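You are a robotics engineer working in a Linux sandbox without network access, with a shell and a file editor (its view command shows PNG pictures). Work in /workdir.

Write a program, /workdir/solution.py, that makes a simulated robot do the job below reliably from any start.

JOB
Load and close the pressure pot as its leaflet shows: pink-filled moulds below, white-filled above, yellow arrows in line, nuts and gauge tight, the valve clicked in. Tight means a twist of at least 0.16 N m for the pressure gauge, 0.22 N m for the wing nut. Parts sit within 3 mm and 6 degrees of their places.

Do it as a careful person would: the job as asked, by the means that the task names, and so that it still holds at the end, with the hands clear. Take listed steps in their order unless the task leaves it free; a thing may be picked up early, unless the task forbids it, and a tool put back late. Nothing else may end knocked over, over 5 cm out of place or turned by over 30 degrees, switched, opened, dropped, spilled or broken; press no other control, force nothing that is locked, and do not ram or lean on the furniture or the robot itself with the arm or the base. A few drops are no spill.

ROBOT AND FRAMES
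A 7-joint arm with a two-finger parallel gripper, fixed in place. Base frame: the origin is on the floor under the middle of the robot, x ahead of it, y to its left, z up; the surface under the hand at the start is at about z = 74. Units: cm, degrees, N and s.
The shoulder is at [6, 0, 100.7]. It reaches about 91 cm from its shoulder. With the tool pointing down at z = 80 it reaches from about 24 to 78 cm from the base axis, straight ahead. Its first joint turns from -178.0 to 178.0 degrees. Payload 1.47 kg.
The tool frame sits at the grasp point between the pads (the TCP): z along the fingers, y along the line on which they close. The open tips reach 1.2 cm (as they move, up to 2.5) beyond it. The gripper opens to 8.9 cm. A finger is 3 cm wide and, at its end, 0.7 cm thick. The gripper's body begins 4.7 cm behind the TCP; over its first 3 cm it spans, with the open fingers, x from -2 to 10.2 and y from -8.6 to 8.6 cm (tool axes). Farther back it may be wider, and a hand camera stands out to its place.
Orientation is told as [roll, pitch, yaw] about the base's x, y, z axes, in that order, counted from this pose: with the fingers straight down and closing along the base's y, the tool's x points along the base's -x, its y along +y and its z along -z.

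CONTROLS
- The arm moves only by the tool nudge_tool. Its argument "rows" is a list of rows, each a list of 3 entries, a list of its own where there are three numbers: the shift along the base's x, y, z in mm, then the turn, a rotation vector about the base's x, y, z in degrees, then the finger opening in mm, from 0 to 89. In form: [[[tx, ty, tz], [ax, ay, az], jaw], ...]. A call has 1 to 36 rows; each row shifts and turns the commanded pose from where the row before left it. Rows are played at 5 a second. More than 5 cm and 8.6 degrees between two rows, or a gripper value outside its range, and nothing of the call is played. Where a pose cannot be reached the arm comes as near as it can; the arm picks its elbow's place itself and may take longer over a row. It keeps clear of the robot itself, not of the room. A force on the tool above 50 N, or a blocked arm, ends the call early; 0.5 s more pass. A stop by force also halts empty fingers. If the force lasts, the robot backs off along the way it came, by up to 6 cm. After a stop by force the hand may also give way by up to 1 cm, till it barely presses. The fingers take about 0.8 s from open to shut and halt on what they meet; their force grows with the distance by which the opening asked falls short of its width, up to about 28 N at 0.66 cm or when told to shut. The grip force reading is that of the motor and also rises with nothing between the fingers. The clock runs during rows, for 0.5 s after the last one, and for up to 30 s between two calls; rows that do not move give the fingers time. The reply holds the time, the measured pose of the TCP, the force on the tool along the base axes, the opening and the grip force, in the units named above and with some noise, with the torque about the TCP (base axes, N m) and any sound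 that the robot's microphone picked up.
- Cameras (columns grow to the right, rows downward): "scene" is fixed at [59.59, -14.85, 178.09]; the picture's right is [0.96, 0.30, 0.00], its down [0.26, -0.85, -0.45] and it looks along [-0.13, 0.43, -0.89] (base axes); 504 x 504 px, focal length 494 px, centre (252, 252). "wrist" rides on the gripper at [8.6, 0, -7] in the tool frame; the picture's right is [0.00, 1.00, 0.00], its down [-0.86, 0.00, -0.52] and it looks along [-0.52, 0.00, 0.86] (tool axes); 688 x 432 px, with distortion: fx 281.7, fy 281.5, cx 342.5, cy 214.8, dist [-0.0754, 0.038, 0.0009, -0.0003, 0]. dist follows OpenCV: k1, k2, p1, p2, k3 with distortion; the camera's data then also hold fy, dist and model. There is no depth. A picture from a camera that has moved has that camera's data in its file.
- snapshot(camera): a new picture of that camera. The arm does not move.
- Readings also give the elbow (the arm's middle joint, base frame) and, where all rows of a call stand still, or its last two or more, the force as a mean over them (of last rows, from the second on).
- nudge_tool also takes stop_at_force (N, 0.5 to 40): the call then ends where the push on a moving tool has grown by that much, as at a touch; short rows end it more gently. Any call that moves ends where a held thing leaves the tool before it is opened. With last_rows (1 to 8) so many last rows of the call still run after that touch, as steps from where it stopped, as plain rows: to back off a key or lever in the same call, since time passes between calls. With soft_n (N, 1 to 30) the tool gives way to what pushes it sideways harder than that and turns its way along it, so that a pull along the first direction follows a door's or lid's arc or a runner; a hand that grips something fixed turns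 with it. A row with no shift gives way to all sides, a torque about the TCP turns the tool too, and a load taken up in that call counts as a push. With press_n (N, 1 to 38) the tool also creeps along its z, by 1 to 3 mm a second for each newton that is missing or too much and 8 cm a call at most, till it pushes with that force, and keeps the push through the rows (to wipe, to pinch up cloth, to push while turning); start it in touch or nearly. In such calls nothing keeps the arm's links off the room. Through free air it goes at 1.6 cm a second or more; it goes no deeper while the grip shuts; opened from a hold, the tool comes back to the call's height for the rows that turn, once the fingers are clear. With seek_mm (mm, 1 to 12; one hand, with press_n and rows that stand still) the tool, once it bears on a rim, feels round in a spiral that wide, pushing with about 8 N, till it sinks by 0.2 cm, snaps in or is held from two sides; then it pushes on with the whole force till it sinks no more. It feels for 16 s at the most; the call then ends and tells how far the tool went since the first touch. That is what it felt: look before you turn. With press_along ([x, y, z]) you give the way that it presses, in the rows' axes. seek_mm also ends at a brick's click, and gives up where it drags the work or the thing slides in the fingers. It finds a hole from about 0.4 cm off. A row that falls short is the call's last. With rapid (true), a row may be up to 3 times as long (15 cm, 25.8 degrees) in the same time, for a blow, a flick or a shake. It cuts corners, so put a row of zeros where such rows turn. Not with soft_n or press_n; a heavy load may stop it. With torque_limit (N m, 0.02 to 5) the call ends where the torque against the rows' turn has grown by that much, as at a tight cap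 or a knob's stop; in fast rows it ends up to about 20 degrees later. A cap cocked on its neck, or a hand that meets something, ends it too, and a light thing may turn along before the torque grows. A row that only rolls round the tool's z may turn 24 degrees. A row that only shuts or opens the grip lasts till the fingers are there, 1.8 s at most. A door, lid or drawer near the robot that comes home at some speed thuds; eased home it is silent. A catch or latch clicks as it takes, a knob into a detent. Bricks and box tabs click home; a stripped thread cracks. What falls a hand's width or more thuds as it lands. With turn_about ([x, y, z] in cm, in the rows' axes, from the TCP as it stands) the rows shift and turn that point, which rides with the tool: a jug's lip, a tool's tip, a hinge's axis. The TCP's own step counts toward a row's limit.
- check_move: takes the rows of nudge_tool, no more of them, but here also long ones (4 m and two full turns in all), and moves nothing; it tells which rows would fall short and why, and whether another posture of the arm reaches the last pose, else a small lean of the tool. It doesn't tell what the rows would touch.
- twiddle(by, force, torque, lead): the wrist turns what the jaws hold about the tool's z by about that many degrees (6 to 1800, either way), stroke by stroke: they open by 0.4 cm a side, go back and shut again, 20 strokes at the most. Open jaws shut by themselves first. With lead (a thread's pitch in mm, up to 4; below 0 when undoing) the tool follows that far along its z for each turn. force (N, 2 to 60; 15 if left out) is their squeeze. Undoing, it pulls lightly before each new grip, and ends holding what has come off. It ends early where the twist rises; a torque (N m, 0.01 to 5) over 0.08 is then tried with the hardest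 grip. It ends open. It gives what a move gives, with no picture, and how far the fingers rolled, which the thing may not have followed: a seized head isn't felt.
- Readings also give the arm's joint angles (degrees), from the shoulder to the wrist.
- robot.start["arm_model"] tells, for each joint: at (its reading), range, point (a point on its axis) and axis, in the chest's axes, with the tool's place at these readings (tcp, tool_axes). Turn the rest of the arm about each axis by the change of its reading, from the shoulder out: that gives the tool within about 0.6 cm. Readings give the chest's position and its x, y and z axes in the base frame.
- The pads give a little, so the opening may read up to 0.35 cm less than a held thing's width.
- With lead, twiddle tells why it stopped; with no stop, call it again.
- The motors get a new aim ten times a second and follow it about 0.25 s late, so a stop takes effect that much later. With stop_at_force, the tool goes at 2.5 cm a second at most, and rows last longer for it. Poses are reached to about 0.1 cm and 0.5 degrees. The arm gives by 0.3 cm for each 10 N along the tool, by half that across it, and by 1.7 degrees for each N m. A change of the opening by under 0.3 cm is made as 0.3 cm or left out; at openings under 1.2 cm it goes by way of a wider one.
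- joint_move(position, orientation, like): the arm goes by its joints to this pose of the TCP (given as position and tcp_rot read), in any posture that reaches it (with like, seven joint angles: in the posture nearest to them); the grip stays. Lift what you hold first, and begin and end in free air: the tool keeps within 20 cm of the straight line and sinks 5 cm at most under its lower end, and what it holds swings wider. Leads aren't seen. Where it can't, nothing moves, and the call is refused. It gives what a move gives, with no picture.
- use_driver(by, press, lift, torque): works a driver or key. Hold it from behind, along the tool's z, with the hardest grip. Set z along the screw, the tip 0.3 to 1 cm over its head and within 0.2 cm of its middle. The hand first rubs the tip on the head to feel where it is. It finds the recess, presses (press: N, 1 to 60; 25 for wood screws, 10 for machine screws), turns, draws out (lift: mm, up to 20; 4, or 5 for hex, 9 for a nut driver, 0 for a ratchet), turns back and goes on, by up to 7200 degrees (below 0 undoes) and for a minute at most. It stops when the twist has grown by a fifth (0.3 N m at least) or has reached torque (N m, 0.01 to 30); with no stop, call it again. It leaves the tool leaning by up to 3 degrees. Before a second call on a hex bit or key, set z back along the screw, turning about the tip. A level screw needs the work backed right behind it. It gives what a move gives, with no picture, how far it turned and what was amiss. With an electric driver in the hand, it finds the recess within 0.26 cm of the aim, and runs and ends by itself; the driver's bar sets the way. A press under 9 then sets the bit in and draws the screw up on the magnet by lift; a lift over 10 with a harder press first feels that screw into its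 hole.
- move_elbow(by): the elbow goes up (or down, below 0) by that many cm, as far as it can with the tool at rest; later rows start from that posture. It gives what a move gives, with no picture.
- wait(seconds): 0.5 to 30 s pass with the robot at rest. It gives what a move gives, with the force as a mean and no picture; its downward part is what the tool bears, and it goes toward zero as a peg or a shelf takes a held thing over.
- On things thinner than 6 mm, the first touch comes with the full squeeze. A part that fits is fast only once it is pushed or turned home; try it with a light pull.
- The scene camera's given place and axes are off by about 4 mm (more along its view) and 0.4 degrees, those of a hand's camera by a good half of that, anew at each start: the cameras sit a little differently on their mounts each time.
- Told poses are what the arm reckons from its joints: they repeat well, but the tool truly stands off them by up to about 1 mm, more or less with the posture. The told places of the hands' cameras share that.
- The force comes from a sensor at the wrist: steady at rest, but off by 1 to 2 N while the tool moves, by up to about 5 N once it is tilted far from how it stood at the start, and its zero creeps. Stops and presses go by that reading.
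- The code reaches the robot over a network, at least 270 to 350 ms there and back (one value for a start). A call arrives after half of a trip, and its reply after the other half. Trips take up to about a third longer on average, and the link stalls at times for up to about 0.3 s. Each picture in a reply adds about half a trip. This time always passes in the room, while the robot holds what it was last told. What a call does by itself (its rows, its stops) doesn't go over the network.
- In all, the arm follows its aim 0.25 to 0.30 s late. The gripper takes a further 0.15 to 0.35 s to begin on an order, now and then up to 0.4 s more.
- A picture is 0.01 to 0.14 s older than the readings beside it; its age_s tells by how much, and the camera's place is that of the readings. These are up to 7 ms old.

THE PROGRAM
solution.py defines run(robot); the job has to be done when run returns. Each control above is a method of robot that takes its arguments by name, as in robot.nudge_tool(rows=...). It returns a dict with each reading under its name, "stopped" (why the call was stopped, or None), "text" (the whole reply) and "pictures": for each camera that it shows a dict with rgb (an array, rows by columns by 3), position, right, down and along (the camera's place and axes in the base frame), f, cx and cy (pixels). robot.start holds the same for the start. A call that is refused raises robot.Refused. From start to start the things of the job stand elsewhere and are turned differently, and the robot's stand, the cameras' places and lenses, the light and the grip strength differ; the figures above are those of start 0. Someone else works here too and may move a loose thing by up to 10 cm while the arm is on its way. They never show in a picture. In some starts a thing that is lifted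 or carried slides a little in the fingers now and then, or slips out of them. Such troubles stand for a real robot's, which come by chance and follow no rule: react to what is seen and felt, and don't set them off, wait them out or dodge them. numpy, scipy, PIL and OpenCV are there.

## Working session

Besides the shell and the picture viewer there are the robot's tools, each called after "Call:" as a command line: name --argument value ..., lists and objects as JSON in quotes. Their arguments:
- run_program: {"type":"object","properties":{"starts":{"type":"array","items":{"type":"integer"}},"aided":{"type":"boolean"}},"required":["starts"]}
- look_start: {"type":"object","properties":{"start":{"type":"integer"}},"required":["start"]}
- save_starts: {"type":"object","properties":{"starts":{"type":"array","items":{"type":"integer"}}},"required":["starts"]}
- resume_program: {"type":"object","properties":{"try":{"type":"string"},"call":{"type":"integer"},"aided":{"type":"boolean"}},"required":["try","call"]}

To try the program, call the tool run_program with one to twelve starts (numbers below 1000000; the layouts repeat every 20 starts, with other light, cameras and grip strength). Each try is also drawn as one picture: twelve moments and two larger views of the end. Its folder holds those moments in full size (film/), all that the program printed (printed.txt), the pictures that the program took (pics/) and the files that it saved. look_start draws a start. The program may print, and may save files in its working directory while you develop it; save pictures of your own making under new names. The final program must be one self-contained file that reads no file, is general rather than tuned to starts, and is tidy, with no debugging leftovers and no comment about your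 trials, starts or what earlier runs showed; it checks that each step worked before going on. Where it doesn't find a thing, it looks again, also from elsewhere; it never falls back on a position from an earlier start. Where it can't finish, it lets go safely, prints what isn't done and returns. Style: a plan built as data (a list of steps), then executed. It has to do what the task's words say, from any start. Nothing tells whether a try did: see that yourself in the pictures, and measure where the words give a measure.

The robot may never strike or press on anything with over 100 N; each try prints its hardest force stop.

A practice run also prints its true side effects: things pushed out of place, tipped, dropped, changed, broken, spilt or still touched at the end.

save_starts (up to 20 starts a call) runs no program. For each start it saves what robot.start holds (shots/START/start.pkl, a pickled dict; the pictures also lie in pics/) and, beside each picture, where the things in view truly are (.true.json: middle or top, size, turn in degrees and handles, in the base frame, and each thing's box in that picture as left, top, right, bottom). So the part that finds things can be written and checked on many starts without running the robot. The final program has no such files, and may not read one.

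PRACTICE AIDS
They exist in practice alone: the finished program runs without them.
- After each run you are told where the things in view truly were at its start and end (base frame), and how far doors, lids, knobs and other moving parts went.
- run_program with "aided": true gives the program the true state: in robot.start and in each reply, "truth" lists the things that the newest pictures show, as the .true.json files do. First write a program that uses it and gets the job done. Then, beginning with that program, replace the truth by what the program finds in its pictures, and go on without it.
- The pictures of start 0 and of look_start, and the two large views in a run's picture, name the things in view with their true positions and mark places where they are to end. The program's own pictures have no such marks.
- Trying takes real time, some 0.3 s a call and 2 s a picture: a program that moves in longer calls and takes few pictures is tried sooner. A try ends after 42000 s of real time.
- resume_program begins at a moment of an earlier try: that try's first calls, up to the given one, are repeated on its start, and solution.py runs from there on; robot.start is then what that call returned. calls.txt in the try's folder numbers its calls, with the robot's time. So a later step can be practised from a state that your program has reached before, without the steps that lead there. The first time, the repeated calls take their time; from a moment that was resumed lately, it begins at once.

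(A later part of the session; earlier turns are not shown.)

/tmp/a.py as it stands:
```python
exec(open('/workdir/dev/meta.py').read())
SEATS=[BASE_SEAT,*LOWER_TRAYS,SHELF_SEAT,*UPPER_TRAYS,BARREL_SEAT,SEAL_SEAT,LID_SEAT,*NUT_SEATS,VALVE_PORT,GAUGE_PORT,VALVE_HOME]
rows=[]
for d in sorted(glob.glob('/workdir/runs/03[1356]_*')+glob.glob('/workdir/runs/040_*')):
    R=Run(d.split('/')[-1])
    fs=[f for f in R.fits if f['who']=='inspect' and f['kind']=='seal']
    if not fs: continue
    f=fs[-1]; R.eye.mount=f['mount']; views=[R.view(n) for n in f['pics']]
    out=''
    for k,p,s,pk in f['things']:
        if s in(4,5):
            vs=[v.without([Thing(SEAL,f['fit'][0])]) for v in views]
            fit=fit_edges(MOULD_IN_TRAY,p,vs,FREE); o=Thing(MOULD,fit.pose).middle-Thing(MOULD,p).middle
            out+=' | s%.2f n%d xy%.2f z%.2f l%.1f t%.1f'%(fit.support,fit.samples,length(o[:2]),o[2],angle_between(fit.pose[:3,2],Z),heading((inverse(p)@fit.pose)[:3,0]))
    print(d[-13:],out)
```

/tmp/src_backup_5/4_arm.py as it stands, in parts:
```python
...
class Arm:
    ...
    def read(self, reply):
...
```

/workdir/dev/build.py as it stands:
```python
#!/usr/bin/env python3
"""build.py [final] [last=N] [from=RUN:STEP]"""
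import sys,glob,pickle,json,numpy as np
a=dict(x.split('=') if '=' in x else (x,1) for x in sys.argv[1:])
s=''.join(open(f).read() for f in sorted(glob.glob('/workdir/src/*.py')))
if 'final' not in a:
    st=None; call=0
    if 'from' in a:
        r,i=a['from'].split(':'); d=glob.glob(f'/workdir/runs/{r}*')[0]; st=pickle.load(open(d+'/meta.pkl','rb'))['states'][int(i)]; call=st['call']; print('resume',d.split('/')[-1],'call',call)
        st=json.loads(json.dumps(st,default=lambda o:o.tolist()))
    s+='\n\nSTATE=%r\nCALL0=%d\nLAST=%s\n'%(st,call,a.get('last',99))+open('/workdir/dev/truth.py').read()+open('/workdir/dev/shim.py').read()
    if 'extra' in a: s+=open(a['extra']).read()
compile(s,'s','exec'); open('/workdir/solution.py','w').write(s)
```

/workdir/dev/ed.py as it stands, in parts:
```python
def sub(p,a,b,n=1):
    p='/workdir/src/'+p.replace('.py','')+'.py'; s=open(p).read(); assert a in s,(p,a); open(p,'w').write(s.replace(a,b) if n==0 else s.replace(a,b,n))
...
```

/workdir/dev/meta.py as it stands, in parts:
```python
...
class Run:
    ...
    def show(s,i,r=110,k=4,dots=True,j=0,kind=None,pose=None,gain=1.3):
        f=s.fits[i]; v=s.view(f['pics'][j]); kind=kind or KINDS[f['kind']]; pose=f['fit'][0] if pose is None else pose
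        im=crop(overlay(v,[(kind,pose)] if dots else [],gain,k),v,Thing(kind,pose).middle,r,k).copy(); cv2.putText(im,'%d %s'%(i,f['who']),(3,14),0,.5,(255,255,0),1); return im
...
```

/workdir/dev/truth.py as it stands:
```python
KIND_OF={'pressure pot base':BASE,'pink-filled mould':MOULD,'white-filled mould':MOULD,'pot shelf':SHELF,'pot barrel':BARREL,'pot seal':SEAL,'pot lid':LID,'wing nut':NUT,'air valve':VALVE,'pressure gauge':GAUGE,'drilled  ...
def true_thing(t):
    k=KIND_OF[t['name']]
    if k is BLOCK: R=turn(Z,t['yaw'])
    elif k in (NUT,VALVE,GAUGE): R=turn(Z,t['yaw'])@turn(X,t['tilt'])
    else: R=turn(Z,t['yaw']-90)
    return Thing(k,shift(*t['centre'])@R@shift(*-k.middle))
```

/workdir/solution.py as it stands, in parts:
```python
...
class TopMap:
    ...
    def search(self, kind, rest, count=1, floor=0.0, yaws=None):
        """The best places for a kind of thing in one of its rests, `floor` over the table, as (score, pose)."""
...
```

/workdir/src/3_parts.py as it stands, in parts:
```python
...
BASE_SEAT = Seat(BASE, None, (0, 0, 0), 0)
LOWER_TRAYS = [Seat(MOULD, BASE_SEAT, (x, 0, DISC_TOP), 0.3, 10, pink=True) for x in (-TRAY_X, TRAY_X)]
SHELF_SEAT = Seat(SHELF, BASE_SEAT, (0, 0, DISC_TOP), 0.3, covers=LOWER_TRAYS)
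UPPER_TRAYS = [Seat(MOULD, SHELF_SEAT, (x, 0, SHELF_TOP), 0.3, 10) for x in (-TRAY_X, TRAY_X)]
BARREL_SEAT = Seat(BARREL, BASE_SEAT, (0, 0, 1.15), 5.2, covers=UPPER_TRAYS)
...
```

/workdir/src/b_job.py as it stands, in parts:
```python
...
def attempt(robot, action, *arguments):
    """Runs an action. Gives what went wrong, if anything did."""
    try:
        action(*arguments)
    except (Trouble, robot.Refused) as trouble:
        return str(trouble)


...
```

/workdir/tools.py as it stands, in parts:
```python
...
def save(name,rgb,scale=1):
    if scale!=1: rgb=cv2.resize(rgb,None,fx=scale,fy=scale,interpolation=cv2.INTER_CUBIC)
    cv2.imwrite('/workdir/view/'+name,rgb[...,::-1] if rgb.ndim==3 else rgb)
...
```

```bash
cd /workdir && sed -i 's/0.3, 10, pink=True/0.3, 8, pink=True/; s/SHELF_TOP), 0.3, 10)/SHELF_TOP), 0.3, 8)/' src/3_parts.py && python3 dev/build.py && for d in runs/03[1-9]* runs/04*; do n=$(grep -c "TROUBLE the .* slipped" $d/log.txt); [ $n -gt 0 ] && echo "$d $(awk '/= (next_carry|relocation)/{g=$3" "$4" "$6} /TROUBLE the .* slipped/{printf "[%s %s] ", $4, g}' $d/log.txt)"; done; echo; awk '/> pick/{k=$3} /= (next_carry|relocation)/{g=$3" "$4} /> held_fast/{if(k){c[k" "g]++; k=""}} END{for(x in c) print x, c[x]}' runs/03[1356]*/log.txt runs/040*/log.txt | sort
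```

```text
runs/031_start400 [wing cost13.5 w3.8 tilt] 
runs/031_start463 [valve cost10.4 w2.2 tilt] [valve cost3.3 w0.0 tilt] 
runs/031_start505 [wing cost14.2 w3.8 tilt] [wing cost13.5 w3.8 tilt] [valve cost7.6 w2.2 tilt] 
runs/032_start10 [gauge cost3.4 w4.1 tilt] [gauge cost6.7 w4.1 tilt] [gauge cost6.7 w4.1 tilt] [gauge cost6.7 w4.1 tilt] [gauge cost6.7 w4.1 tilt] 
runs/032_start11 [gauge cost4.4 w4.1 tilt] [gauge cost6.6 w4.1 tilt] [gauge cost6.6 w4.1 tilt] [gauge cost6.6 w4.1 tilt] [gauge cost6.6 w4.1 tilt] [gauge cost6.6 w4.1 tilt] [valve cost7.1 w2.2 tilt] [valve cost8.8 w2.2 tilt] [valve cost6.9 w2.2 tilt] [valve cost6.9 w2.2 tilt] [valve cost6.6 w2.2 tilt] 
runs/032_start8 [gauge cost3.6 w4.1 tilt] [gauge cost6.7 w4.1 tilt] [gauge cost6.7 w4.1 tilt] [gauge cost5.7 w0.0 tilt] 
runs/032_start9 [gauge cost3.4 w4.1 tilt] [gauge cost6.6 w4.1 tilt] [gauge cost6.6 w4.1 tilt] [gauge cost6.6 w4.1 tilt] [gauge cost6.6 w4.1 tilt] 
runs/033_start608 [wing w3.8 final0 0>0] [wing w3.8 final0 62>28] 
runs/033_start671 [wing w3.8 final0 62>28] 
runs/033_start755 [mould w3.9 final1 15>15] [wing w3.8 final0 20>20] [wing w3.8 final0 0>0] 
runs/035_start875 [mould w3.9 final1 0>0] [mould w3.9 final1 0>0] [barrel w0.7 final1 0>0] 
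runs/035_start880 [mould w3.9 final1 0>0] [lid w2.4 final1 0>0] 
runs/036_start1005 [mould w3.9 final1 0>0] [mould w3.9 final1 0>0] [wing w3.8 final0 62>28] 
runs/036_start1026 [barrel w0.7 final1 0>0] [wing w2.2 final0 0>0] 
runs/036_start917 [wing w3.8 final0 62>28] [valve w2.2 final1 52>38] 
runs/036_start938 [mould w3.9 final1 0>0] [gauge w4.1 final1 0>0] 
runs/036_start963 [mould w3.9 final1 0>0] 
runs/040_start1081 [mould w3.9 final1 0>0] 
runs/040_start1109 [wing w3.8 final0 62>28] [wing w0.0 final0 50>50] 
runs/040_start1130 [mould w3.9 final1 0>0] [mould w3.9 final1 0>0] 
runs/040_start1151 [seal w1.4 final1 0>0] 
runs/040_start1172 [mould w3.9 final1 0>0] [wing w1.6 final1 0>0] [wing w3.8 final0 0>0] [wing w3.8 final0 62>28] 
runs/040_start1214 [seal w1.4 final1 0>0] [seal w1.4 final1 0>0] 

barrel cost3.6 w0.7 4
barrel cost3.7 w0.7 4
barrel w0.7 final1 33
gauge cost3.4 w4.1 2
gauge cost3.7 w4.1 2
gauge cost4.0 w4.1 1
gauge cost4.2 w4.1 1
gauge cost4.4 w4.1 1
gauge w4.1 final1 29
lid cost3.4 w2.4 4
lid cost3.5 w2.4 2
lid cost3.6 w2.4 2
lid w2.4 final1 32
mould cost6.5 w3.9 5
mould cost6.6 w3.9 2
mould cost6.7 w3.9 3
mould cost6.9 w3.9 6
mould cost7.0 w3.9 7
mould cost7.1 w3.9 2
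mould cost7.2 w3.9 2
mould cost7.3 w3.9 2
mould cost7.4 w3.9 1
mould cost7.8 w3.9 1
mould cost7.9 w3.9 1
mould w3.9 final0 1
mould w3.9 final1 136
mould w8.2 final0 3
seal cost4.3 w1.4 4
seal cost4.4 w1.4 1
seal cost4.5 w1.4 2
seal cost4.7 w1.4 1
seal w1.4 final1 34
shelf cost3.3 w1.2 1
shelf cost3.4 w1.2 4
shelf cost3.5 w1.2 3
shelf w1.2 final1 31
valve cost10.4 w2.2 3
valve cost3.3 w0.0 63
valve cost3.4 w0.0 1
valve cost4.9 w0.0 1
valve cost6.9 w2.2 1
valve cost7.0 w2.2 1
valve cost7.3 w2.2 1
valve cost7.4 w2.2 2
valve cost7.6 w2.2 1
valve cost8.1 w2.2 1
valve cost8.2 w2.2 1
valve w0.0 final0 1
valve w2.2 final0 8
valve w2.2 final1 30
valve w3.9 final0 4
wing cost10.0 w3.8 2
wing cost10.1 w3.8 6
wing cost10.2 w3.8 3
wing cost10.3 w3.8 1
wing cost10.4 w3.8 5
wing cost10.5 w3.8 2
wing cost10.7 w3.8 1
wing cost10.8 w3.8 2
wing cost10.9 w3.8 3
wing cost11.3 w3.8 1
wing cost11.8 w3.8 1
wing cost12.2 w3.8 1
wing cost12.4 w3.8 1
wing cost13.5 w3.8 6
wing cost13.6 w3.8 3
wing cost13.7 w3.8 4
wing cost13.8 w3.8 3
wing cost13.9 w3.8 1
wing cost14.0 w3.8 1
wing cost14.1 w2.2 1
wing cost14.2 w3.8 1
wing cost14.5 w3.8 1
wing cost14.6 w2.2 1
wing cost14.8 w3.8 1
wing cost15.3 w3.8 1
wing cost15.9 w3.8 1
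wing cost16.0 w3.8 1
wing cost17.4 w3.8 1
wing cost3.6 w1.6 2
wing cost3.7 w1.6 21
wing cost3.8 w0.0 1
wing cost3.8 w1.6 3
wing cost3.9 w1.6 3
wing cost4.1 w1.6 1
wing cost4.4 w1.6 1
wing cost4.5 w1.6 1
wing w0.0 final0 6
wing w1.6 final1 122
wing w2.2 final0 3
wing w3.8 final0 213grep: runs/034_start650/log.txt: No such file or directory
bash: [: -gt: unary operator expected
```

Call:
run_program --starts '[1222,1243,1264,1285,1306,1327,1348,1375]'

```text
start 1222: the program ran to its end; ended at 2539 s after 1307 calls; force stops 1, the hardest at 50 N; side effects: none; picture: runs/041_start1222/film.png
truly, at the start (base frame, cm): pressure pot base middle [50.6, 35.3, 79.4], turned -50.0 degrees; pot shelf middle [19.8, 34.1, 76.9], turned -57.0 degrees; pink-filled mould middle [27.6, 21.0, 74.8], turned -44.0 degrees; pink-filled mould middle [43.3, 16.2, 74.8], turned -76.0 degrees; white-filled mould middle [35.5, 11.3, 74.8], turned 145.0 degrees; white-filled mould middle [36.4, 28.8, 74.8], turned -38.0 degrees; pot barrel middle [33.1, 47.0, 77.7], turned 47.0 degrees; pot seal middle [17.7, 68.1, 74.5], turned 179.0 degrees; pot lid middle [55.5, 4.8, 75.4], turned -46.0 degrees; pressure gauge middle [81.0, 19.7, 75.8], turned 15.0 degrees; air valve middle [76.5, 10.9, 75.1], turned -151.0 degrees; wing nut middle [64.5, -13.2, 74.8], turned 98.0 degrees; wing nut middle [69.0, -2.3, 74.8], turned -6.0 degrees; wing nut middle [89.9, 8.0, 74.8], turned 60.0 degrees; wing nut middle [67.9, 23.2, 74.8], turned 79.0 degrees
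truly, at the end (base frame, cm): pressure pot base middle [50.6, 35.4, 79.4], turned -51.0 degrees; pot shelf middle [51.1, 35.8, 78.7], turned 129.0 degrees; pink-filled mould middle [48.6, 33.7, 76.6], turned -51.0 degrees; pot barrel middle [51.1, 35.8, 78.9], turned 17.0 degrees; pot seal middle [51.2, 35.7, 82.5], turned 150.0 degrees; pot lid middle [51.2, 35.7, 84.5], turned -51.0 degrees; pressure gauge middle [48.3, 39.3, 86.0], turned 102.0 degrees; air valve middle [54.1, 32.2, 85.9], turned 112.0 degrees; wing nut middle [41.7, 38.1, 84.8], turned 138.0 degrees; wing nut middle [50.7, 45.5, 84.8], turned 77.0 degrees; wing nut middle [60.5, 33.4, 84.8], turned 46.0 degrees; wing nut middle [51.5, 26.0, 84.8], turned 67.0 degrees; pressure pot leaflet middle [62.4, 55.2, 87.3], turned -50.0 degrees; drilled block middle [61.2, 18.7, 74.9], turned -45.0 degrees
The pressure pot is loaded and closed. ['11:the held thing left the tool; the commanded pose is now the ', '11:the wing nut slipped out', '24:the gauge slipped out']

start 1243: the program ran to its end; ended at 2605 s after 1268 calls; force stops 0; side effects: none; picture: runs/041_start1243/film.png
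truly, at the start (base frame, cm): pressure pot base middle [49.1, 43.3, 79.4], turned -52.0 degrees; pot shelf middle [21.4, 42.0, 76.9], turned -50.0 degrees; pink-filled mould middle [25.0, 26.7, 74.8], turned -47.0 degrees; pink-filled mould middle [44.7, 21.1, 74.8], turned 42.0 degrees; white-filled mould middle [36.9, 24.0, 74.8], turned 72.0 degrees; white-filled mould middle [32.1, 34.1, 74.8], turned -53.0 degrees; pot barrel middle [33.2, 55.1, 77.7], turned 45.0 degrees; pot seal middle [9.5, 67.8, 74.5], turned 103.0 degrees; pot lid middle [55.6, 5.6, 75.4], turned 139.0 degrees; pressure gauge middle [61.8, 19.0, 75.8], turned -7.0 degrees; air valve middle [67.3, 30.6, 75.1], turned -19.0 degrees; wing nut middle [71.6, -0.3, 74.8], turned 169.0 degrees; wing nut middle [77.2, 24.0, 74.8], turned -87.0 degrees; wing nut middle [62.2, 37.0, 74.8], turned -119.0 degrees; wing nut middle [64.9, -13.2, 74.8], turned -72.0 degrees
truly, at the end (base frame, cm): pressure pot base middle [49.1, 43.2, 79.4], turned -52.0 degrees; pot shelf middle [49.5, 43.7, 78.7], turned -52.0 degrees; pink-filled mould middle [47.0, 41.7, 76.6], turned -51.0 degrees; pot barrel middle [49.6, 43.6, 78.9], turned 25.0 degrees; pot seal middle [49.6, 43.6, 82.5], turned 49.0 degrees; pot lid middle [49.7, 43.6, 84.5], turned -52.0 degrees; pressure gauge middle [46.8, 47.2, 86.1], turned 70.0 degrees; air valve middle [52.5, 40.0, 85.9], turned -43.0 degrees; wing nut middle [58.9, 41.0, 84.8], turned 131.0 degrees; wing nut middle [49.4, 53.3, 84.8], turned -60.0 degrees; wing nut middle [49.7, 33.9, 84.8], turned -130.0 degrees; wing nut middle [40.2, 46.2, 84.8], turned -71.0 degrees; pressure pot leaflet middle [66.0, 61.1, 87.3], turned -49.0 degrees; drilled block middle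 [61.1, 24.5, 74.9], turned -42.0 degrees
The pressure pot is loaded and closed. []

start 1264: the program ran to its end; ended at 2436 s after 1232 calls; force stops 0; side effects: none; picture: runs/041_start1264/film.png
truly, at the start (base frame, cm): pressure pot base middle [58.7, 19.3, 79.4], turned -24.0 degrees; pot shelf middle [44.7, 43.8, 76.9], turned -94.0 degrees; pink-filled mould middle [32.2, 29.7, 74.8], turned -88.0 degrees; pink-filled mould middle [40.8, 13.3, 74.8], turned -95.0 degrees; white-filled mould middle [33.4, 18.2, 74.8], turned -90.0 degrees; white-filled mould middle [40.7, 26.2, 74.8], turned -91.0 degrees; pot barrel middle [63.3, 40.4, 77.7], turned 0.0 degrees; pot seal middle [51.7, 64.0, 74.5], turned -37.0 degrees; pot lid middle [40.5, -3.0, 75.4], turned -90.0 degrees; pressure gauge middle [70.6, -17.9, 75.8], turned 138.0 degrees; air valve middle [58.4, -28.0, 75.1], turned -140.0 degrees; wing nut middle [45.7, -23.3, 74.8], turned 9.0 degrees; wing nut middle [51.0, -16.5, 74.8], turned 110.0 degrees; wing nut middle [44.7, -31.4, 74.8], turned -158.0 degrees; wing nut middle [68.3, 3.5, 74.8], turned -53.0 degrees; drilled block middle [56.5, 0.0, 74.9], turned -90.0 degrees
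truly, at the end (base frame, cm): pressure pot base middle [58.6, 19.3, 79.4], turned -24.0 degrees; pot shelf middle [58.9, 19.8, 78.7], turned -24.0 degrees; pink-filled mould middle [60.1, 22.8, 76.6], turned 156.0 degrees; pot barrel middle [58.8, 19.9, 78.9], turned 126.0 degrees; pot seal middle [58.9, 19.9, 82.5], turned 178.0 degrees; pot lid middle [59.0, 19.9, 84.5], turned -24.0 degrees; pressure gauge middle [54.7, 21.7, 86.1], turned 147.0 degrees; air valve middle [63.2, 18.0, 85.9], turned -72.0 degrees; wing nut middle [68.3, 22.0, 84.8], turned 73.0 degrees; wing nut middle [54.1, 28.3, 84.8], turned -137.0 degrees; wing nut middle [49.4, 17.7, 84.8], turned -64.0 degrees; wing nut middle [63.7, 11.4, 84.8], turned 48.0 degrees; pressure pot leaflet middle [84.0, 27.0, 87.3], turned -94.0 degrees; drilled block middle [56.5, 0.0, 74.9], turned -90.0 degrees
The pressure pot is loaded and closed. ['9:the seal slipped out']

start 1285: the program ran to its end; ended at 2739 s after 1298 calls; force stops 0; side effects: none; picture: runs/041_start1285/film.png
truly, at the start (base frame, cm): pressure pot base middle [41.9, 40.9, 79.4], turned -55.0 degrees; pot shelf middle [11.4, 41.2, 76.9], turned 135.0 degrees; pink-filled mould middle [18.6, 30.8, 74.8], turned -38.0 degrees; pink-filled mould middle [34.3, 23.9, 74.8], turned -33.0 degrees; white-filled mould middle [26.4, 20.2, 74.8], turned -55.0 degrees; white-filled mould middle [27.1, 33.4, 74.8], turned -44.0 degrees; pot barrel middle [28.3, 55.4, 77.7], turned 44.0 degrees; pot seal middle [4.0, 65.7, 74.5], turned 55.0 degrees; pot lid middle [44.9, 12.4, 75.4], turned -45.0 degrees; pressure gauge middle [71.2, 17.2, 75.8], turned -15.0 degrees; air valve middle [49.9, -0.2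, 75.1], turned 36.0 degrees; wing nut middle [60.5, 15.5, 74.8], turned -88.0 degrees; wing nut middle [71.9, 8.7, 74.8], turned -169.0 degrees; wing nut middle [60.9, 34.8, 74.8], turned -25.0 degrees; wing nut middle [62.4, 7.0, 74.8], turned -51.0 degrees; drilled block middle [54.1, 25.8, 74.9], turned -45.0 degrees
truly, at the end (base frame, cm): pressure pot base middle [41.9, 40.9, 79.4], turned -55.0 degrees; pot shelf middle [42.3, 41.3, 78.7], turned 125.0 degrees; pot barrel middle [42.3, 41.3, 78.9], turned 19.0 degrees; pot seal middle [42.3, 41.4, 82.5], turned -1.0 degrees; pot lid middle [42.4, 41.3, 84.5], turned -54.0 degrees; pressure gauge middle [39.7, 45.1, 86.1], turned 41.0 degrees; air valve middle [45.1, 37.6, 85.9], turned -2.0 degrees; wing nut middle [42.6, 51.0, 84.8], turned 148.0 degrees; wing nut middle [33.1, 44.3, 84.8], turned -73.0 degrees; wing nut middle [42.1, 31.5, 84.8], turned 157.0 degrees; wing nut middle [51.6, 38.3, 84.8], turned 72.0 degrees; pressure pot leaflet middle [61.3, 59.5, 87.3], turned -48.0 degrees; drilled block middle [54.1, 25.8, 74.9], turned -45.0 degrees
The pressure pot is loaded and closed. ['13:stopped in row 6: the held thing left the tool; the commande', '13:the wing nut slipped out', '17:stopped in row 4: the held thing left the tool; the commande', '17:the wing nut slipped out', '17:the held thing left the tool; the commanded pose is now the ', '17:the wing nut slipped out']

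start 1306: the program ran to its end; ended at 2600 s after 1296 calls; force stops 0; side effects: none; picture: runs/041_start1306/film.png
truly, at the start (base frame, cm): pressure pot base middle [42.7, 49.8, 79.4], turned -45.0 degrees; pot shelf middle [15.4, 53.8, 76.9], turned -49.0 degrees; pink-filled mould middle [25.4, 38.9, 74.8], turned -35.0 degrees; pink-filled mould middle [36.1, 37.8, 74.8], turned -52.0 degrees; white-filled mould middle [32.0, 30.6, 74.8], turned -47.0 degrees; white-filled mould middle [28.1, 46.2, 74.8], turned -46.0 degrees; pot barrel middle [29.1, 64.9, 77.7], turned 45.0 degrees; pot seal middle [6.2, 74.5, 74.5], turned 173.0 degrees; pot lid middle [49.7, 25.2, 75.4], turned -40.0 degrees; pressure gauge middle [65.5, 10.5, 75.8], turned -105.0 degrees; air valve middle [51.5, 41.0, 75.1], turned 165.0 degrees; wing nut middle [59.9, 14.5, 74.8], turned -174.0 degrees; wing nut middle [67.2, 40.2, 74.8], turned -179.0 degrees; wing nut middle [60.6, 3.7, 74.8], turned -154.0 degrees; wing nut middle [55.5, 6.5, 74.8], turned 137.0 degrees; drilled block middle [57.6, 36.4, 74.9], turned -45.0 degrees
truly, at the end (base frame, cm): pressure pot base middle [42.7, 49.8, 79.4], turned -45.0 degrees; pot shelf middle [43.1, 50.3, 78.7], turned -45.0 degrees; pink-filled mould middle [41.0, 47.9, 76.6], turned 135.0 degrees; white-filled mould middle [40.9, 48.0, 79.6], turned -46.0 degrees; pot barrel middle [43.2, 50.3, 78.9], turned 43.0 degrees; pot seal middle [43.2, 50.3, 82.5], turned 171.0 degrees; pot lid middle [43.2, 50.3, 84.5], turned -45.0 degrees; pressure gauge middle [40.0, 53.5, 86.1], turned -11.0 degrees; air valve middle [46.5, 47.0, 85.9], turned -54.0 degrees; wing nut middle [41.8, 59.9, 84.8],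 turned -122.0 degrees; wing nut middle [44.6, 40.6, 84.8], turned -24.0 degrees; wing nut middle [33.6, 51.7, 84.8], turned 149.0 degrees; wing nut middle [52.8, 48.8, 84.8], turned -55.0 degrees; pressure pot leaflet middle [52.0, 76.8, 87.3], turned -52.0 degrees; drilled block middle [57.8, 36.3, 74.9], turned -44.0 degrees
The pressure pot is loaded and closed. []

start 1327: the program ran to its end; ended at 2592 s after 1270 calls; force stops 0; side effects: none; picture: runs/041_start1327/film.png
truly, at the start (base frame, cm): pressure pot base middle [59.7, 41.8, 79.4], turned 40.0 degrees; pot shelf middle [27.3, 44.1, 76.9], turned 53.0 degrees; pink-filled mould middle [32.3, 29.4, 74.8], turned 172.0 degrees; pink-filled mould middle [49.8, 30.2, 74.8], turned 128.0 degrees; white-filled mould middle [43.1, 20.5, 74.8], turned 32.0 degrees; white-filled mould middle [37.9, 35.9, 74.8], turned -42.0 degrees; pot barrel middle [42.5, 57.8, 77.7], turned -124.0 degrees; pot seal middle [18.7, 66.3, 74.5], turned -45.0 degrees; pot lid middle [60.1, 14.4, 75.4], turned 42.0 degrees; pressure gauge middle [87.4, 15.2, 75.8], turned -104.0 degrees; air valve middle [62.4, -2.8, 75.1], turned -168.0 degrees; wing nut middle [75.3, -5.7, 74.8], turned 15.0 degrees; wing nut middle [80.9, 26.8, 74.8], turned -66.0 degrees; wing nut middle [73.5, 7.4, 74.8], turned 46.0 degrees; wing nut middle [69.3, 1.2, 74.8], turned -92.0 degrees
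truly, at the end (base frame, cm): pressure pot base middle [59.8, 41.9, 79.4], turned 40.0 degrees; pot shelf middle [59.5, 42.4, 78.7], turned -140.0 degrees; pink-filled mould middle [61.5, 39.7, 76.6], turned -140.0 degrees; white-filled mould middle [61.6, 39.8, 79.6], turned 41.0 degrees; pot barrel middle [59.5, 42.4, 78.9], turned 170.0 degrees; pot seal middle [59.4, 42.5, 82.5], turned -170.0 degrees; pot lid middle [59.4, 42.4, 84.5], turned 40.0 degrees; pressure gauge middle [55.9, 39.4, 86.1], turned -74.0 degrees; air valve middle [62.9, 45.4, 86.0], turned -133.0 degrees; wing nut middle [57.2, 32.9, 84.8], turned -75.0 degrees; wing nut middle [69.1, 42.9, 84.8], turned 139.0 degrees; wing nut middle [49.7, 41.7, 84.8], turned 90.0 degrees; wing nut middle [61.6, 51.8, 84.8], turned -33.0 degrees; pressure pot leaflet middle [79.8, 54.1, 87.3], turned -42.0 degrees; drilled block middle [68.3, 25.8, 74.9], turned -45.0 degrees
The pressure pot is loaded and closed. ['15:stopped in row 5: the held thing left the tool; the commande', '15:the wing nut slipped out']

start 1348: the program ran to its end; ended at 2571 s after 1215 calls; force stops 0; side effects: none; picture: runs/041_start1348/film.png
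truly, at the start (base frame, cm): pressure pot base middle [48.5, 47.0, 79.4], turned -128.0 degrees; pot shelf middle [19.5, 43.2, 76.9], turned 154.0 degrees; pink-filled mould middle [26.9, 28.9, 74.8], turned -44.0 degrees; pink-filled mould middle [46.0, 26.4, 74.8], turned 131.0 degrees; white-filled mould middle [37.0, 17.5, 74.8], turned 116.0 degrees; white-filled mould middle [38.0, 36.2, 74.8], turned -31.0 degrees; pot barrel middle [34.5, 63.6, 77.7], turned 134.0 degrees; pot seal middle [11.4, 70.9, 74.5], turned -106.0 degrees; pot lid middle [56.8, 9.1, 75.4], turned -35.0 degrees; pressure gauge middle [63.1, 34.8, 75.8], turned -27.0 degrees; air valve middle [75.7, 33.4, 75.1], turned -156.0 degrees; wing nut middle [70.0, 0.5, 74.8], turned -151.0 degrees; wing nut middle [70.8, 13.9, 74.8], turned 20.0 degrees; wing nut middle [79.1, 10.0, 74.8], turned -96.0 degrees; wing nut middle [68.4, -6.3, 74.8], turned 128.0 degrees; drilled block middle [61.2, 25.8, 74.9], turned -45.0 degrees
truly, at the end (base frame, cm): pressure pot base middle [48.5, 47.0, 79.4], turned -129.0 degrees; pot shelf middle [49.0, 46.6, 78.7], turned 51.0 degrees; pink-filled mould middle [46.5, 48.6, 76.6], turned -129.0 degrees; white-filled mould middle [46.5, 48.6, 79.6], turned -128.0 degrees; pot barrel middle [49.1, 46.6, 78.9], turned 66.0 degrees; pot seal middle [49.0, 46.5, 82.5], turned -159.0 degrees; pot lid middle [49.1, 46.6, 84.5], turned -129.0 degrees; pressure gauge middle [51.9, 50.2, 86.1], turned -16.0 degrees; air valve middle [46.2, 43.0, 85.9], turned -34.0 degrees; wing nut middle [48.6, 36.9, 84.8], turned 64.0 degrees; wing nut middle [39.6, 44.1, 84.8], turned -143.0 degrees; wing nut middle [58.4, 49.1, 84.8], turned -121.0 degrees; wing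 nut middle [49.3, 56.3, 84.8], turned 167.0 degrees; pressure pot leaflet middle [62.1, 65.7, 87.3], turned -49.0 degrees; drilled block middle [61.2, 25.8, 74.9], turned -45.0 degrees
The pressure pot is loaded and closed. ['11:the wing nut slipped out', '11:stopped in row 7: the held thing left the tool; the commande', '11:the wing nut slipped out']

start 1375: the program ran to its end; ended at 3140 s after 1532 calls; force stops 0; side effects: none; picture: runs/041_start1375/film.png
truly, at the start (base frame, cm): pressure pot base middle [50.0, 42.5, 79.4], turned -43.0 degrees; pot shelf middle [20.6, 45.5, 76.9], turned -106.0 degrees; pink-filled mould middle [32.8, 31.1, 74.8], turned -44.0 degrees; pink-filled mould middle [43.6, 29.0, 74.8], turned -38.0 degrees; white-filled mould middle [38.8, 22.5, 74.8], turned -60.0 degrees; white-filled mould middle [34.2, 38.1, 74.8], turned -40.0 degrees; pot barrel middle [34.1, 59.5, 77.7], turned 56.0 degrees; pot seal middle [12.1, 71.0, 74.5], turned 102.0 degrees; pot lid middle [53.6, 14.7, 75.4], turned -43.0 degrees; pressure gauge middle [70.5, 6.0, 75.8], turned 121.0 degrees; air valve middle [80.1, -0.2, 75.1], turned -175.0 degrees; wing nut middle [65.4, -2.0, 74.8], turned 143.0 degrees; wing nut middle [73.1, 30.9, 74.8], turned 153.0 degrees; wing nut middle [60.9, 4.5, 74.8], turned 33.0 degrees; wing nut middle [80.8, 9.0, 74.8], turned 89.0 degrees
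truly, at the end (base frame, cm): pressure pot base middle [50.0, 42.5, 79.4], turned -43.0 degrees; pot barrel middle [50.5, 42.9, 78.9], turned 42.0 degrees; pot seal middle [50.4, 42.9, 82.5], turned 70.0 degrees; pot lid middle [50.4, 43.0, 84.5], turned -43.0 degrees; pressure gauge middle [47.0, 46.1, 86.1], turned -79.0 degrees; air valve middle [53.8, 39.8, 85.9], turned -66.0 degrees; wing nut middle [40.7, 44.0, 84.8], turned -79.0 degrees; wing nut middle [52.1, 33.4, 84.8], turned -161.0 degrees; wing nut middle [48.7, 52.5, 84.8], turned 10.0 degrees; wing nut middle [60.1, 41.8, 84.8], turned -78.0 degrees; pressure pot leaflet middle [69.2, 59.7, 87.3], turned -58.0 degrees; drilled block middle [64.7, 29.3, 74.9], turned -45.0 degrees
The pressure pot is loaded and closed. ['6:the mould slipped out', '9:the seal slipped out', '11:the held thing left the tool; the commanded pose is now the ', '11:the wing nut slipped out', '11:the fingers did not get hold of the wing nut', '11:the fingers did not get hold of the wing nut', '11:stopped in row 4: the held thing left the tool; the commande', '11:the wing nut slipped out', '17:stopped in row 6: the held thing left the tool; the commande', '17:the wing nut slipped out']
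```

```bash
cd /workdir && sed -i "s#sorted(glob.glob('/workdir/runs/03\[1356\]_\*')+glob.glob('/workdir/runs/040_\*'))#sorted(glob.glob('/workdir/runs/041_*'))#" /tmp/a.py && cp /tmp/a.py dev/uppers.py && cat /tmp/a.py | dev/v; dev/lg 041_start1375 11 11 | grep -v "fit#.*search_round\|track_pot\|put_back\|find_pot" | cut -c1-150 | head -60
```

```text
041_start1222  | s0.77 n356 xy0.21 z-0.01 l3.0 t-1.5 | s0.92 n349 xy0.21 z0.00 l0.8 t-1.7
041_start1243  | s0.93 n349 xy0.08 z0.01 l3.6 t-0.6 | s0.79 n356 xy0.21 z-0.00 l3.5 t0.2
041_start1264  | s0.87 n354 xy0.05 z0.04 l0.7 t0.6 | s0.67 n354 xy0.08 z0.02 l1.1 t-0.5
041_start1285  | s0.80 n356 xy0.16 z0.01 l2.1 t0.6 | s0.97 n346 xy0.11 z0.02 l2.8 t-0.1
041_start1306  | s0.76 n356 xy0.06 z-0.02 l3.9 t-0.2 | s0.92 n345 xy0.05 z0.03 l4.1 t-0.1
041_start1327  | s0.86 n356 xy0.09 z0.05 l6.5 t0.8 | s0.97 n356 xy0.04 z0.05 l3.7 t1.4
041_start1348  | s0.79 n351 xy0.11 z0.02 l0.7 t1.6 | s0.91 n348 xy0.08 z-0.00 l0.5 t0.4
041_start1375  | s0.96 n346 xy0.09 z-0.02 l1.5 t0.2 | s0.79 n356 xy0.12 z-0.03 l3.4 t-0.6
STEP 11 put a nut on its stud call 318 t643 cpu65 mb266
 = locate (72.99 30.92 74.80) pink0.00 err()
 = next_carry w3.8 final0 tilt 20>20
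  fit#132 pick nut [326] s0.77 n226 d(0 .02 0) (-.2 .1 1.6) 
 > set_down
 = lower .00
 = locate (57.34 17.01 74.80) pink0.00 err()
 = next_carry w3.8 final0 tilt 62>28
  fit#135 pick nut [352] s0.71 n224 d(-.03 -.01 0) (0 0 2.0) 
 > set_down
!! TROUBLE the held thing left the tool; the commanded pose is now the measured one
!! TROUBLE the nut slipped out
 = search_round False (57.99 20.43 74.95) tilt82 fallen1
 = search_table missing []
 = locate (77.97 27.56 74.80) pink0.00 err()
 = next_carry w3.8 final0 tilt 62>28
  fit#158 pick nut [398] s0.75 n224 d(-.09 -.04 0) (0 0 1.8) 
!! TROUBLE the fingers did not get hold of the nut
 = locate (78.46 28.58 74.80) pink0.00 err()
 = next_carry w3.8 final0 tilt 20>20
  fit#161 pick nut [419] s0.68 n234 d(.01 .05 0) (.2 .4 -.3) 
!! TROUBLE the fingers did not get hold of the nut
 = locate (78.54 28.75 74.80) pink0.00 err()
 = relocation w0.0 final0 tilt 20>20
 = next_carry w0.0 final0 tilt 20>20
  fit#164 pick nut [440] s0.85 n223 d(.06 .03 0) (.2 .1 -.7) 
 > set_down
 = lower .03
 = locate (57.77 18.29 74.80) pink0.00 err()
 = next_carry w3.8 final0 tilt 0>0
  fit#167 pick nut [465] s0.73 n233 d(-.02 -.01 0) (0 0 .2) 
 > set_down
 = lower -.01
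 = locate (57.49 16.89 74.80) pink0.00 err()
 = next_carry w3.8 final0 tilt 62>28
  fit#170 pick nut [489] s0.67 n224 d(-.04 -.02 0) (0 0 2.2) 
 > set_down
 = lower .20
 = locate (57.92 17.99 75.09) pink0.00 err()
 = next_carry w1.6 final1 tilt 0>0
  fit#173 pick nut [512] s0.82 n220 d(.04 .04 0) (0 0 .9) 
 > fit_in nut
  fit#174 sight nut [518] s0.86 n168 d(.04 -.05 .01) (-.6 -.3 -.7) 
!! TROUBLE stopped in row 4: the held thing left the tool; the commanded pose is now the measured one
!! TROUBLE the nut slipped out
 = search_round True (62.18 18.78 74.80) tilt90 fallen0
  fit#195 gone gauge [534] s0.18 n134 d(-.17 .19 0) (0 0 .5) 
 = locate (62.17 18.79 74.80) pink0.00 err()
 = next_carry w2.2 final0 tilt 0>0
  fit#198 pick nut [539] s0.82 n219 d(0 -.06 0) (0 0 0) 
 > set_down
 = lower .00
 = locate (60.92 15.56 74.80) pink0.00 err()
 = next_carry w3.8 final0 tilt 62>28
  fit#202 pick nut [562] s0.71 n224 d(-.03 .06 0) (0 0 1.5) 
 > set_down
 = lower .24
 = locate (62.00 15.98 75.09) pink0.00 err()
 = next_carry w1.6 final1 tilt 0>0
  fit#206 pick nut [586] s0.82 n220 d(.05 .01 0) (0 0 -.5) 
```

```bash
cd /workdir && grep -A6 "fit#158 pick\|fit#161 pick" runs/041_start1375/log.txt | cut -c1-190; grep -B5 "fit#135 pick" runs/041_start1375/log.txt | head -0; awk '/fit#135 pick/{f=1} f{print} /slipped out/{if(f)exit}' runs/041_start1375/log.txt | cut -c1-170; cat > /tmp/a.py <<'E'
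exec(open('/workdir/dev/meta.py').read())
R=Run('041_start1375')
ims=[R.show(i,r=200,k=3) for i in (158,161,164)]
T.save('a.png',np.hstack(ims))
E
cat /tmp/a.py | dev/v
```

```text
  fit#158 pick wing nut [398] s0.75 n224 d(-0.09 -0.04 0.00) (0.0 0.0 1.8) 
   c399 832s nudge 1r (-0.6 -1.3 -6.7) 2° j50  > (76.13 27.55 78.34) F(-2.8 -2.5 2.1) Tz0.34 w4.96  
   c400 836s nudge 15r (-0.7 -0.2 -22.1) 0° j50 {'stop_at_force': 3} > (76.09 27.47 76.70) F(-2.8 -2.7 3.3) Tz0.34 w4.96 stopped in row 14: the force on the tool changed by as much as was as
   c401 837s nudge 1r (0.0 0.0 1.0) 0° j50  > (76.11 27.51 76.82) F(-2.9 -2.4 2.4) Tz0.32 w4.96  
   c402 839s nudge 1r (0.0 0.0 0.0) 0° j0  > (76.13 27.51 76.81) F(-2.9 -2.4 2.6) Tz0.36 w1.16  
   c403 840s wait {'seconds': 0.5} > (76.14 27.49 76.81) F(-3.0 -2.5 2.3) Tz0.35 w1.16  
!! TROUBLE the fingers did not get hold of the wing nut
--
  fit#161 pick wing nut [419] s0.68 n234 d(0.01 0.05 0.00) (0.2 0.4 -0.3) 
   c420 872s nudge 1r (0.3 0.4 -7.6) 1° j50  > (78.08 28.75 78.52) F(-1.3 -1.5 0.7) Tz0.09 w4.99  
   c421 876s nudge 15r (0.0 0.3 -21.9) 0° j50 {'stop_at_force': 3} > (78.04 28.77 76.61) F(-1.1 -1.2 1.2) Tz0.07 w4.99 stopped in row 14: the force on the tool changed by as much as was ask 
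   c422 877s nudge 1r (0.0 0.0 1.7) 0° j50  > (78.04 28.81 76.83) F(-1.1 -1.1 0.9) Tz0.06 w4.99  
   c423 880s nudge 1r (0.0 0.0 0.0) 0° j0  > (78.27 28.99 77.48) F(-0.4 -0.2 3.3) Tz0.07 w1.57 stopped in row 1: the held thing left the tool; the commanded pose is  stopped in row 1: the he
   c424 881s wait {'seconds': 0.5} > (78.28 29.01 77.51) F(-0.6 -0.3 3.4) Tz0.08 w1.51  
!! TROUBLE the fingers did not get hold of the wing nut
  fit#135 pick wing nut [352] s0.71 n224 d(-0.03 -0.01 0.00) (-0.0 0.0 2.0) 
   c353 726s nudge 1r (0.4 -0.6 -5.8) 2° j50  > (56.64 15.27 78.39) F(-1.0 1.9 4.6) Tz-0.21 w4.99  
   c354 731s nudge 16r (0.4 0.2 -22.7) 0° j50 {'stop_at_force': 3} > (56.71 15.27 76.36) F(-1.3 2.0 5.3) Tz-0.23 w4.99 stopped in row 16: the force on the tool changed by
   c355 732s nudge 1r (0.0 0.0 1.0) 0° j50  > (56.70 15.27 76.43) F(-1.3 1.7 4.7) Tz-0.23 w4.99  
   c356 734s nudge 1r (0.0 0.0 0.0) 0° j0  > (56.71 15.28 76.46) F(-1.1 1.7 4.9) Tz-0.22 w3.77  
   c357 735s wait {'seconds': 0.5} > (56.71 15.28 76.46) F(-1.3 1.7 4.9) Tz-0.24 w3.77  
 > held_fast
   c358 738s nudge 6r (0.0 0.0 20.0) 0° j0 {'stop_at_force': 4} > (56.71 15.28 78.46) F(-0.6 1.7 4.6) Tz-0.17 w3.77  
 > set_down
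   c359 740s nudge 5r (0.0 0.0 74.9) 0° j0  > (56.66 15.28 85.94) F(-1.2 1.5 4.4) Tz-0.21 w3.77  
   c360 741s joint  > (57.58 18.93 87.34) F(0.1 2.5 5.0) Tz-0.09 w1.91 the held thing left the tool; the commanded pose is now the measured o heard: thud | stopped: the h
!! TROUBLE the held thing left the tool; the commanded pose is now the measured one
 > put_back
!! TROUBLE the wing nut slipped out
```

View /workdir/view/a.png

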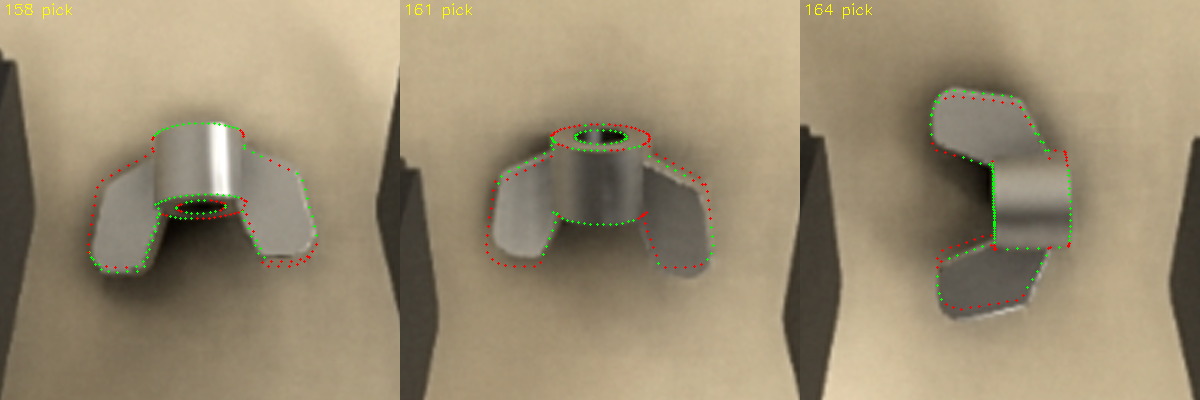

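```bash
cd /workdir && rm -rf /tmp/src_backup_6 && cp -r src /tmp/src_backup_6 && python3 dev/build.py final && wc -l solution.py && awk 'length>120{print FILENAME": "FNR}' solution.py; python3 - <<'E'
import ast,re,collections
s=open('/workdir/solution.py').read(); t=ast.parse(s)
defs=set()
for n in ast.walk(t):
    if isinstance(n,(ast.FunctionDef,ast.ClassDef)): defs.add(n.name)
    if isinstance(n,(ast.Import,ast.ImportFrom)):
        for a in n.names: defs.add(a.asname or a.name)
for n in t.body:
    if isinstance(n,ast.Assign):
        for x in ast.walk(n):
            if isinstance(x,ast.Name) and isinstance(x.ctx,ast.Store): defs.add(x.id)
print('unused:',[d for d in defs if len(re.findall(r'\b'+re.escape(d)+r'\b',s))<2])
print([l for l in s.split('\n') if re.search(r'open\(|pickle|truth|trial|debug|start [0-9]|sleep|TODO|print\(',l)])
E
sed -n 1,75p solution.py; tail -c 300 solution.py | cat -A | tail -3
```

```text
2151 solution.py
unused: []
["            print(f'Stopped: {trouble}. Not done:', '; '.join(left.text for left in PLAN[number:]))", "    print('The pressure pot is loaded and closed.')"]
"""Load and close the pressure pot.

Poses are 4x4 matrices in the robot's base frame, in centimetres and degrees. Each part has one
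shape description, from which the program finds it in pictures and keeps the hand clear of it.
The job itself is the list PLAN at the end of the file.
"""
from collections import namedtuple
from contextlib import suppress
from copy import copy
from functools import lru_cache

import cv2
import numpy as np
from scipy.ndimage import binary_fill_holes, distance_transform_edt, map_coordinates
from scipy.spatial.transform import Rotation

TABLE = 74.0
X, Y, Z = np.eye(3)


class Trouble(Exception):
    """A step did not work as intended."""


# ---------------------------------------------------------------- geometry

def shift(x=0.0, y=0.0, z=0.0):
    """A translation; the arguments may be arrays."""
    x, y, z = np.broadcast_arrays(x, y, z)
    pose = np.tile(np.eye(4), x.shape + (1, 1))
    pose[..., :3, 3] = np.stack([x, y, z], -1)
    return pose


def spin(vector):
    """A rotation by a rotation vector, or by each of several."""
    vector = np.asarray(vector, float)
    pose = np.tile(np.eye(4), vector.shape[:-1] + (1, 1))
    turned = Rotation.from_rotvec(vector.reshape(-1, 3), degrees=True).as_matrix()
    pose[..., :3, :3] = turned.reshape(vector.shape[:-1] + (3, 3))
    return pose


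def turn(axis, angle):
    return spin(np.multiply.outer(angle, axis))


def small_move(values):
    """The pose for three shifts and three turns."""
    return shift(*values[:3]) @ spin(values[3:])


def inverse(pose):
    return np.linalg.inv(pose)


def place_of(pose):
    return pose[..., :3, 3]


def rotation_vector(pose):
    return Rotation.from_matrix(pose[..., :3, :3]).as_rotvec(degrees=True)


def carry(pose, points):
    """Points (n, 3) taken along by a pose, or by each of several."""
    return points @ np.swapaxes(pose[..., :3, :3], -1, -2) + pose[..., None, :3, 3]


def raised(pose, height, way=Z):
    return shift(*np.multiply.outer(way, height)) @ pose


def between(start, end, count):
    """Evenly spaced poses from start (left out) to end."""
            print(f'Stopped: {trouble}. Not done:', '; '.join(left.text for left in PLAN[number:]))$
            return$
    print('The pressure pot is loaded and closed.')$
```

```bash
cd /workdir && cat > /tmp/e.py <<'E'
exec(open('/workdir/dev/ed.py').read())
sub('b_job.py','''    """Runs an action. Gives what went wrong, if anything did."""''','''    """Runs an action. Gives what went wrong, if anything did; a reckoning that has no answer counts too."""''')
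sub('b_job.py','except (Trouble, robot.Refused) as trouble:','except (Trouble, robot.Refused, ValueError) as trouble:')
E
python3 /tmp/e.py && python3 dev/build.py final && cp solution.py /tmp/final_1.py && md5sum solution.py && tail -62 solution.py
```

```text
4d41c1f1cfba5f9ae69dccb83e79997f  solution.py

    def withdraw(self):
        self.scene.look(place_of(self.scene.base.pose) + 12 * Z, 32, 30)

    def recovery(self):
        """What is done after trouble, before the step is tried anew."""
        return [self.hand.put_back, self.hand.get_clear] + [self.scene.find_pot] * (self.scene.table is not None)


Step = namedtuple('Step', 'text action arguments', defaults=[()])

PLAN = [
    Step('find the parts', Job.survey),
    Step('measure the base', Job.calibrate),
    *[Step('put a pink-filled mould on the base', Job.install, [seat]) for seat in LOWER_TRAYS],
    Step('stand the shelf over them', Job.install, [SHELF_SEAT]),
    *[Step('put a white-filled mould on the shelf', Job.install, [seat]) for seat in UPPER_TRAYS],
    Step('make room round the pot', Job.make_room, [[BARREL_SEAT, LID_SEAT, *NUT_SEATS]]),
    Step('put the barrel on', Job.install, [BARREL_SEAT]),
    Step('put the seal on the barrel', Job.install, [SEAL_SEAT]),
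    Step('put the lid on with the arrows in line', Job.install, [LID_SEAT]),
    *[step for seat in NUT_SEATS for step in (Step('put a wing nut on its stud', Job.install, [seat]),
                                              Step('run the wing nut down', Job.run_down, [seat]))],
    Step('snug the wing nuts up crosswise', Job.tighten, [NUT_SEATS, 0.15]),
    Step('tighten the wing nuts crosswise', Job.tighten, [NUT_SEATS, 0.33]),
    Step('go over the wing nuts once more', Job.tighten, [NUT_SEATS, 0.33]),
    Step('put the valve in its port', Job.install, [VALVE_PORT]),
    Step('press the valve till it clicks', Job.click_valve),
    Step('put the gauge in its port', Job.install, [GAUGE_PORT]),
    Step('screw the gauge tight', Job.tighten_gauge, [0.25]),
    Step('take the hand away', Job.withdraw),
]
ATTEMPTS = 8


def attempt(robot, action, *arguments):
    """Runs an action. Gives what went wrong, if anything did; a reckoning that has no answer counts too."""
    try:
        action(*arguments)
    except (Trouble, robot.Refused, ValueError) as trouble:
        return str(trouble)


def perform(robot, job, step):
    """Does one step, anew after trouble. Gives the last trouble if it could not be done."""
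    for _ in range(ATTEMPTS):
        trouble = attempt(robot, step.action, job, *step.arguments)
        if trouble is None:
            return None
        for action in job.recovery():
            attempt(robot, action)
    return trouble


def run(robot):
    job = Job(robot)
    for number, step in enumerate(PLAN):
        trouble = perform(robot, job, step)
        if trouble:
            print(f'Stopped: {trouble}. Not done:', '; '.join(left.text for left in PLAN[number:]))
            return
    print('The pressure pot is loaded and closed.')
```

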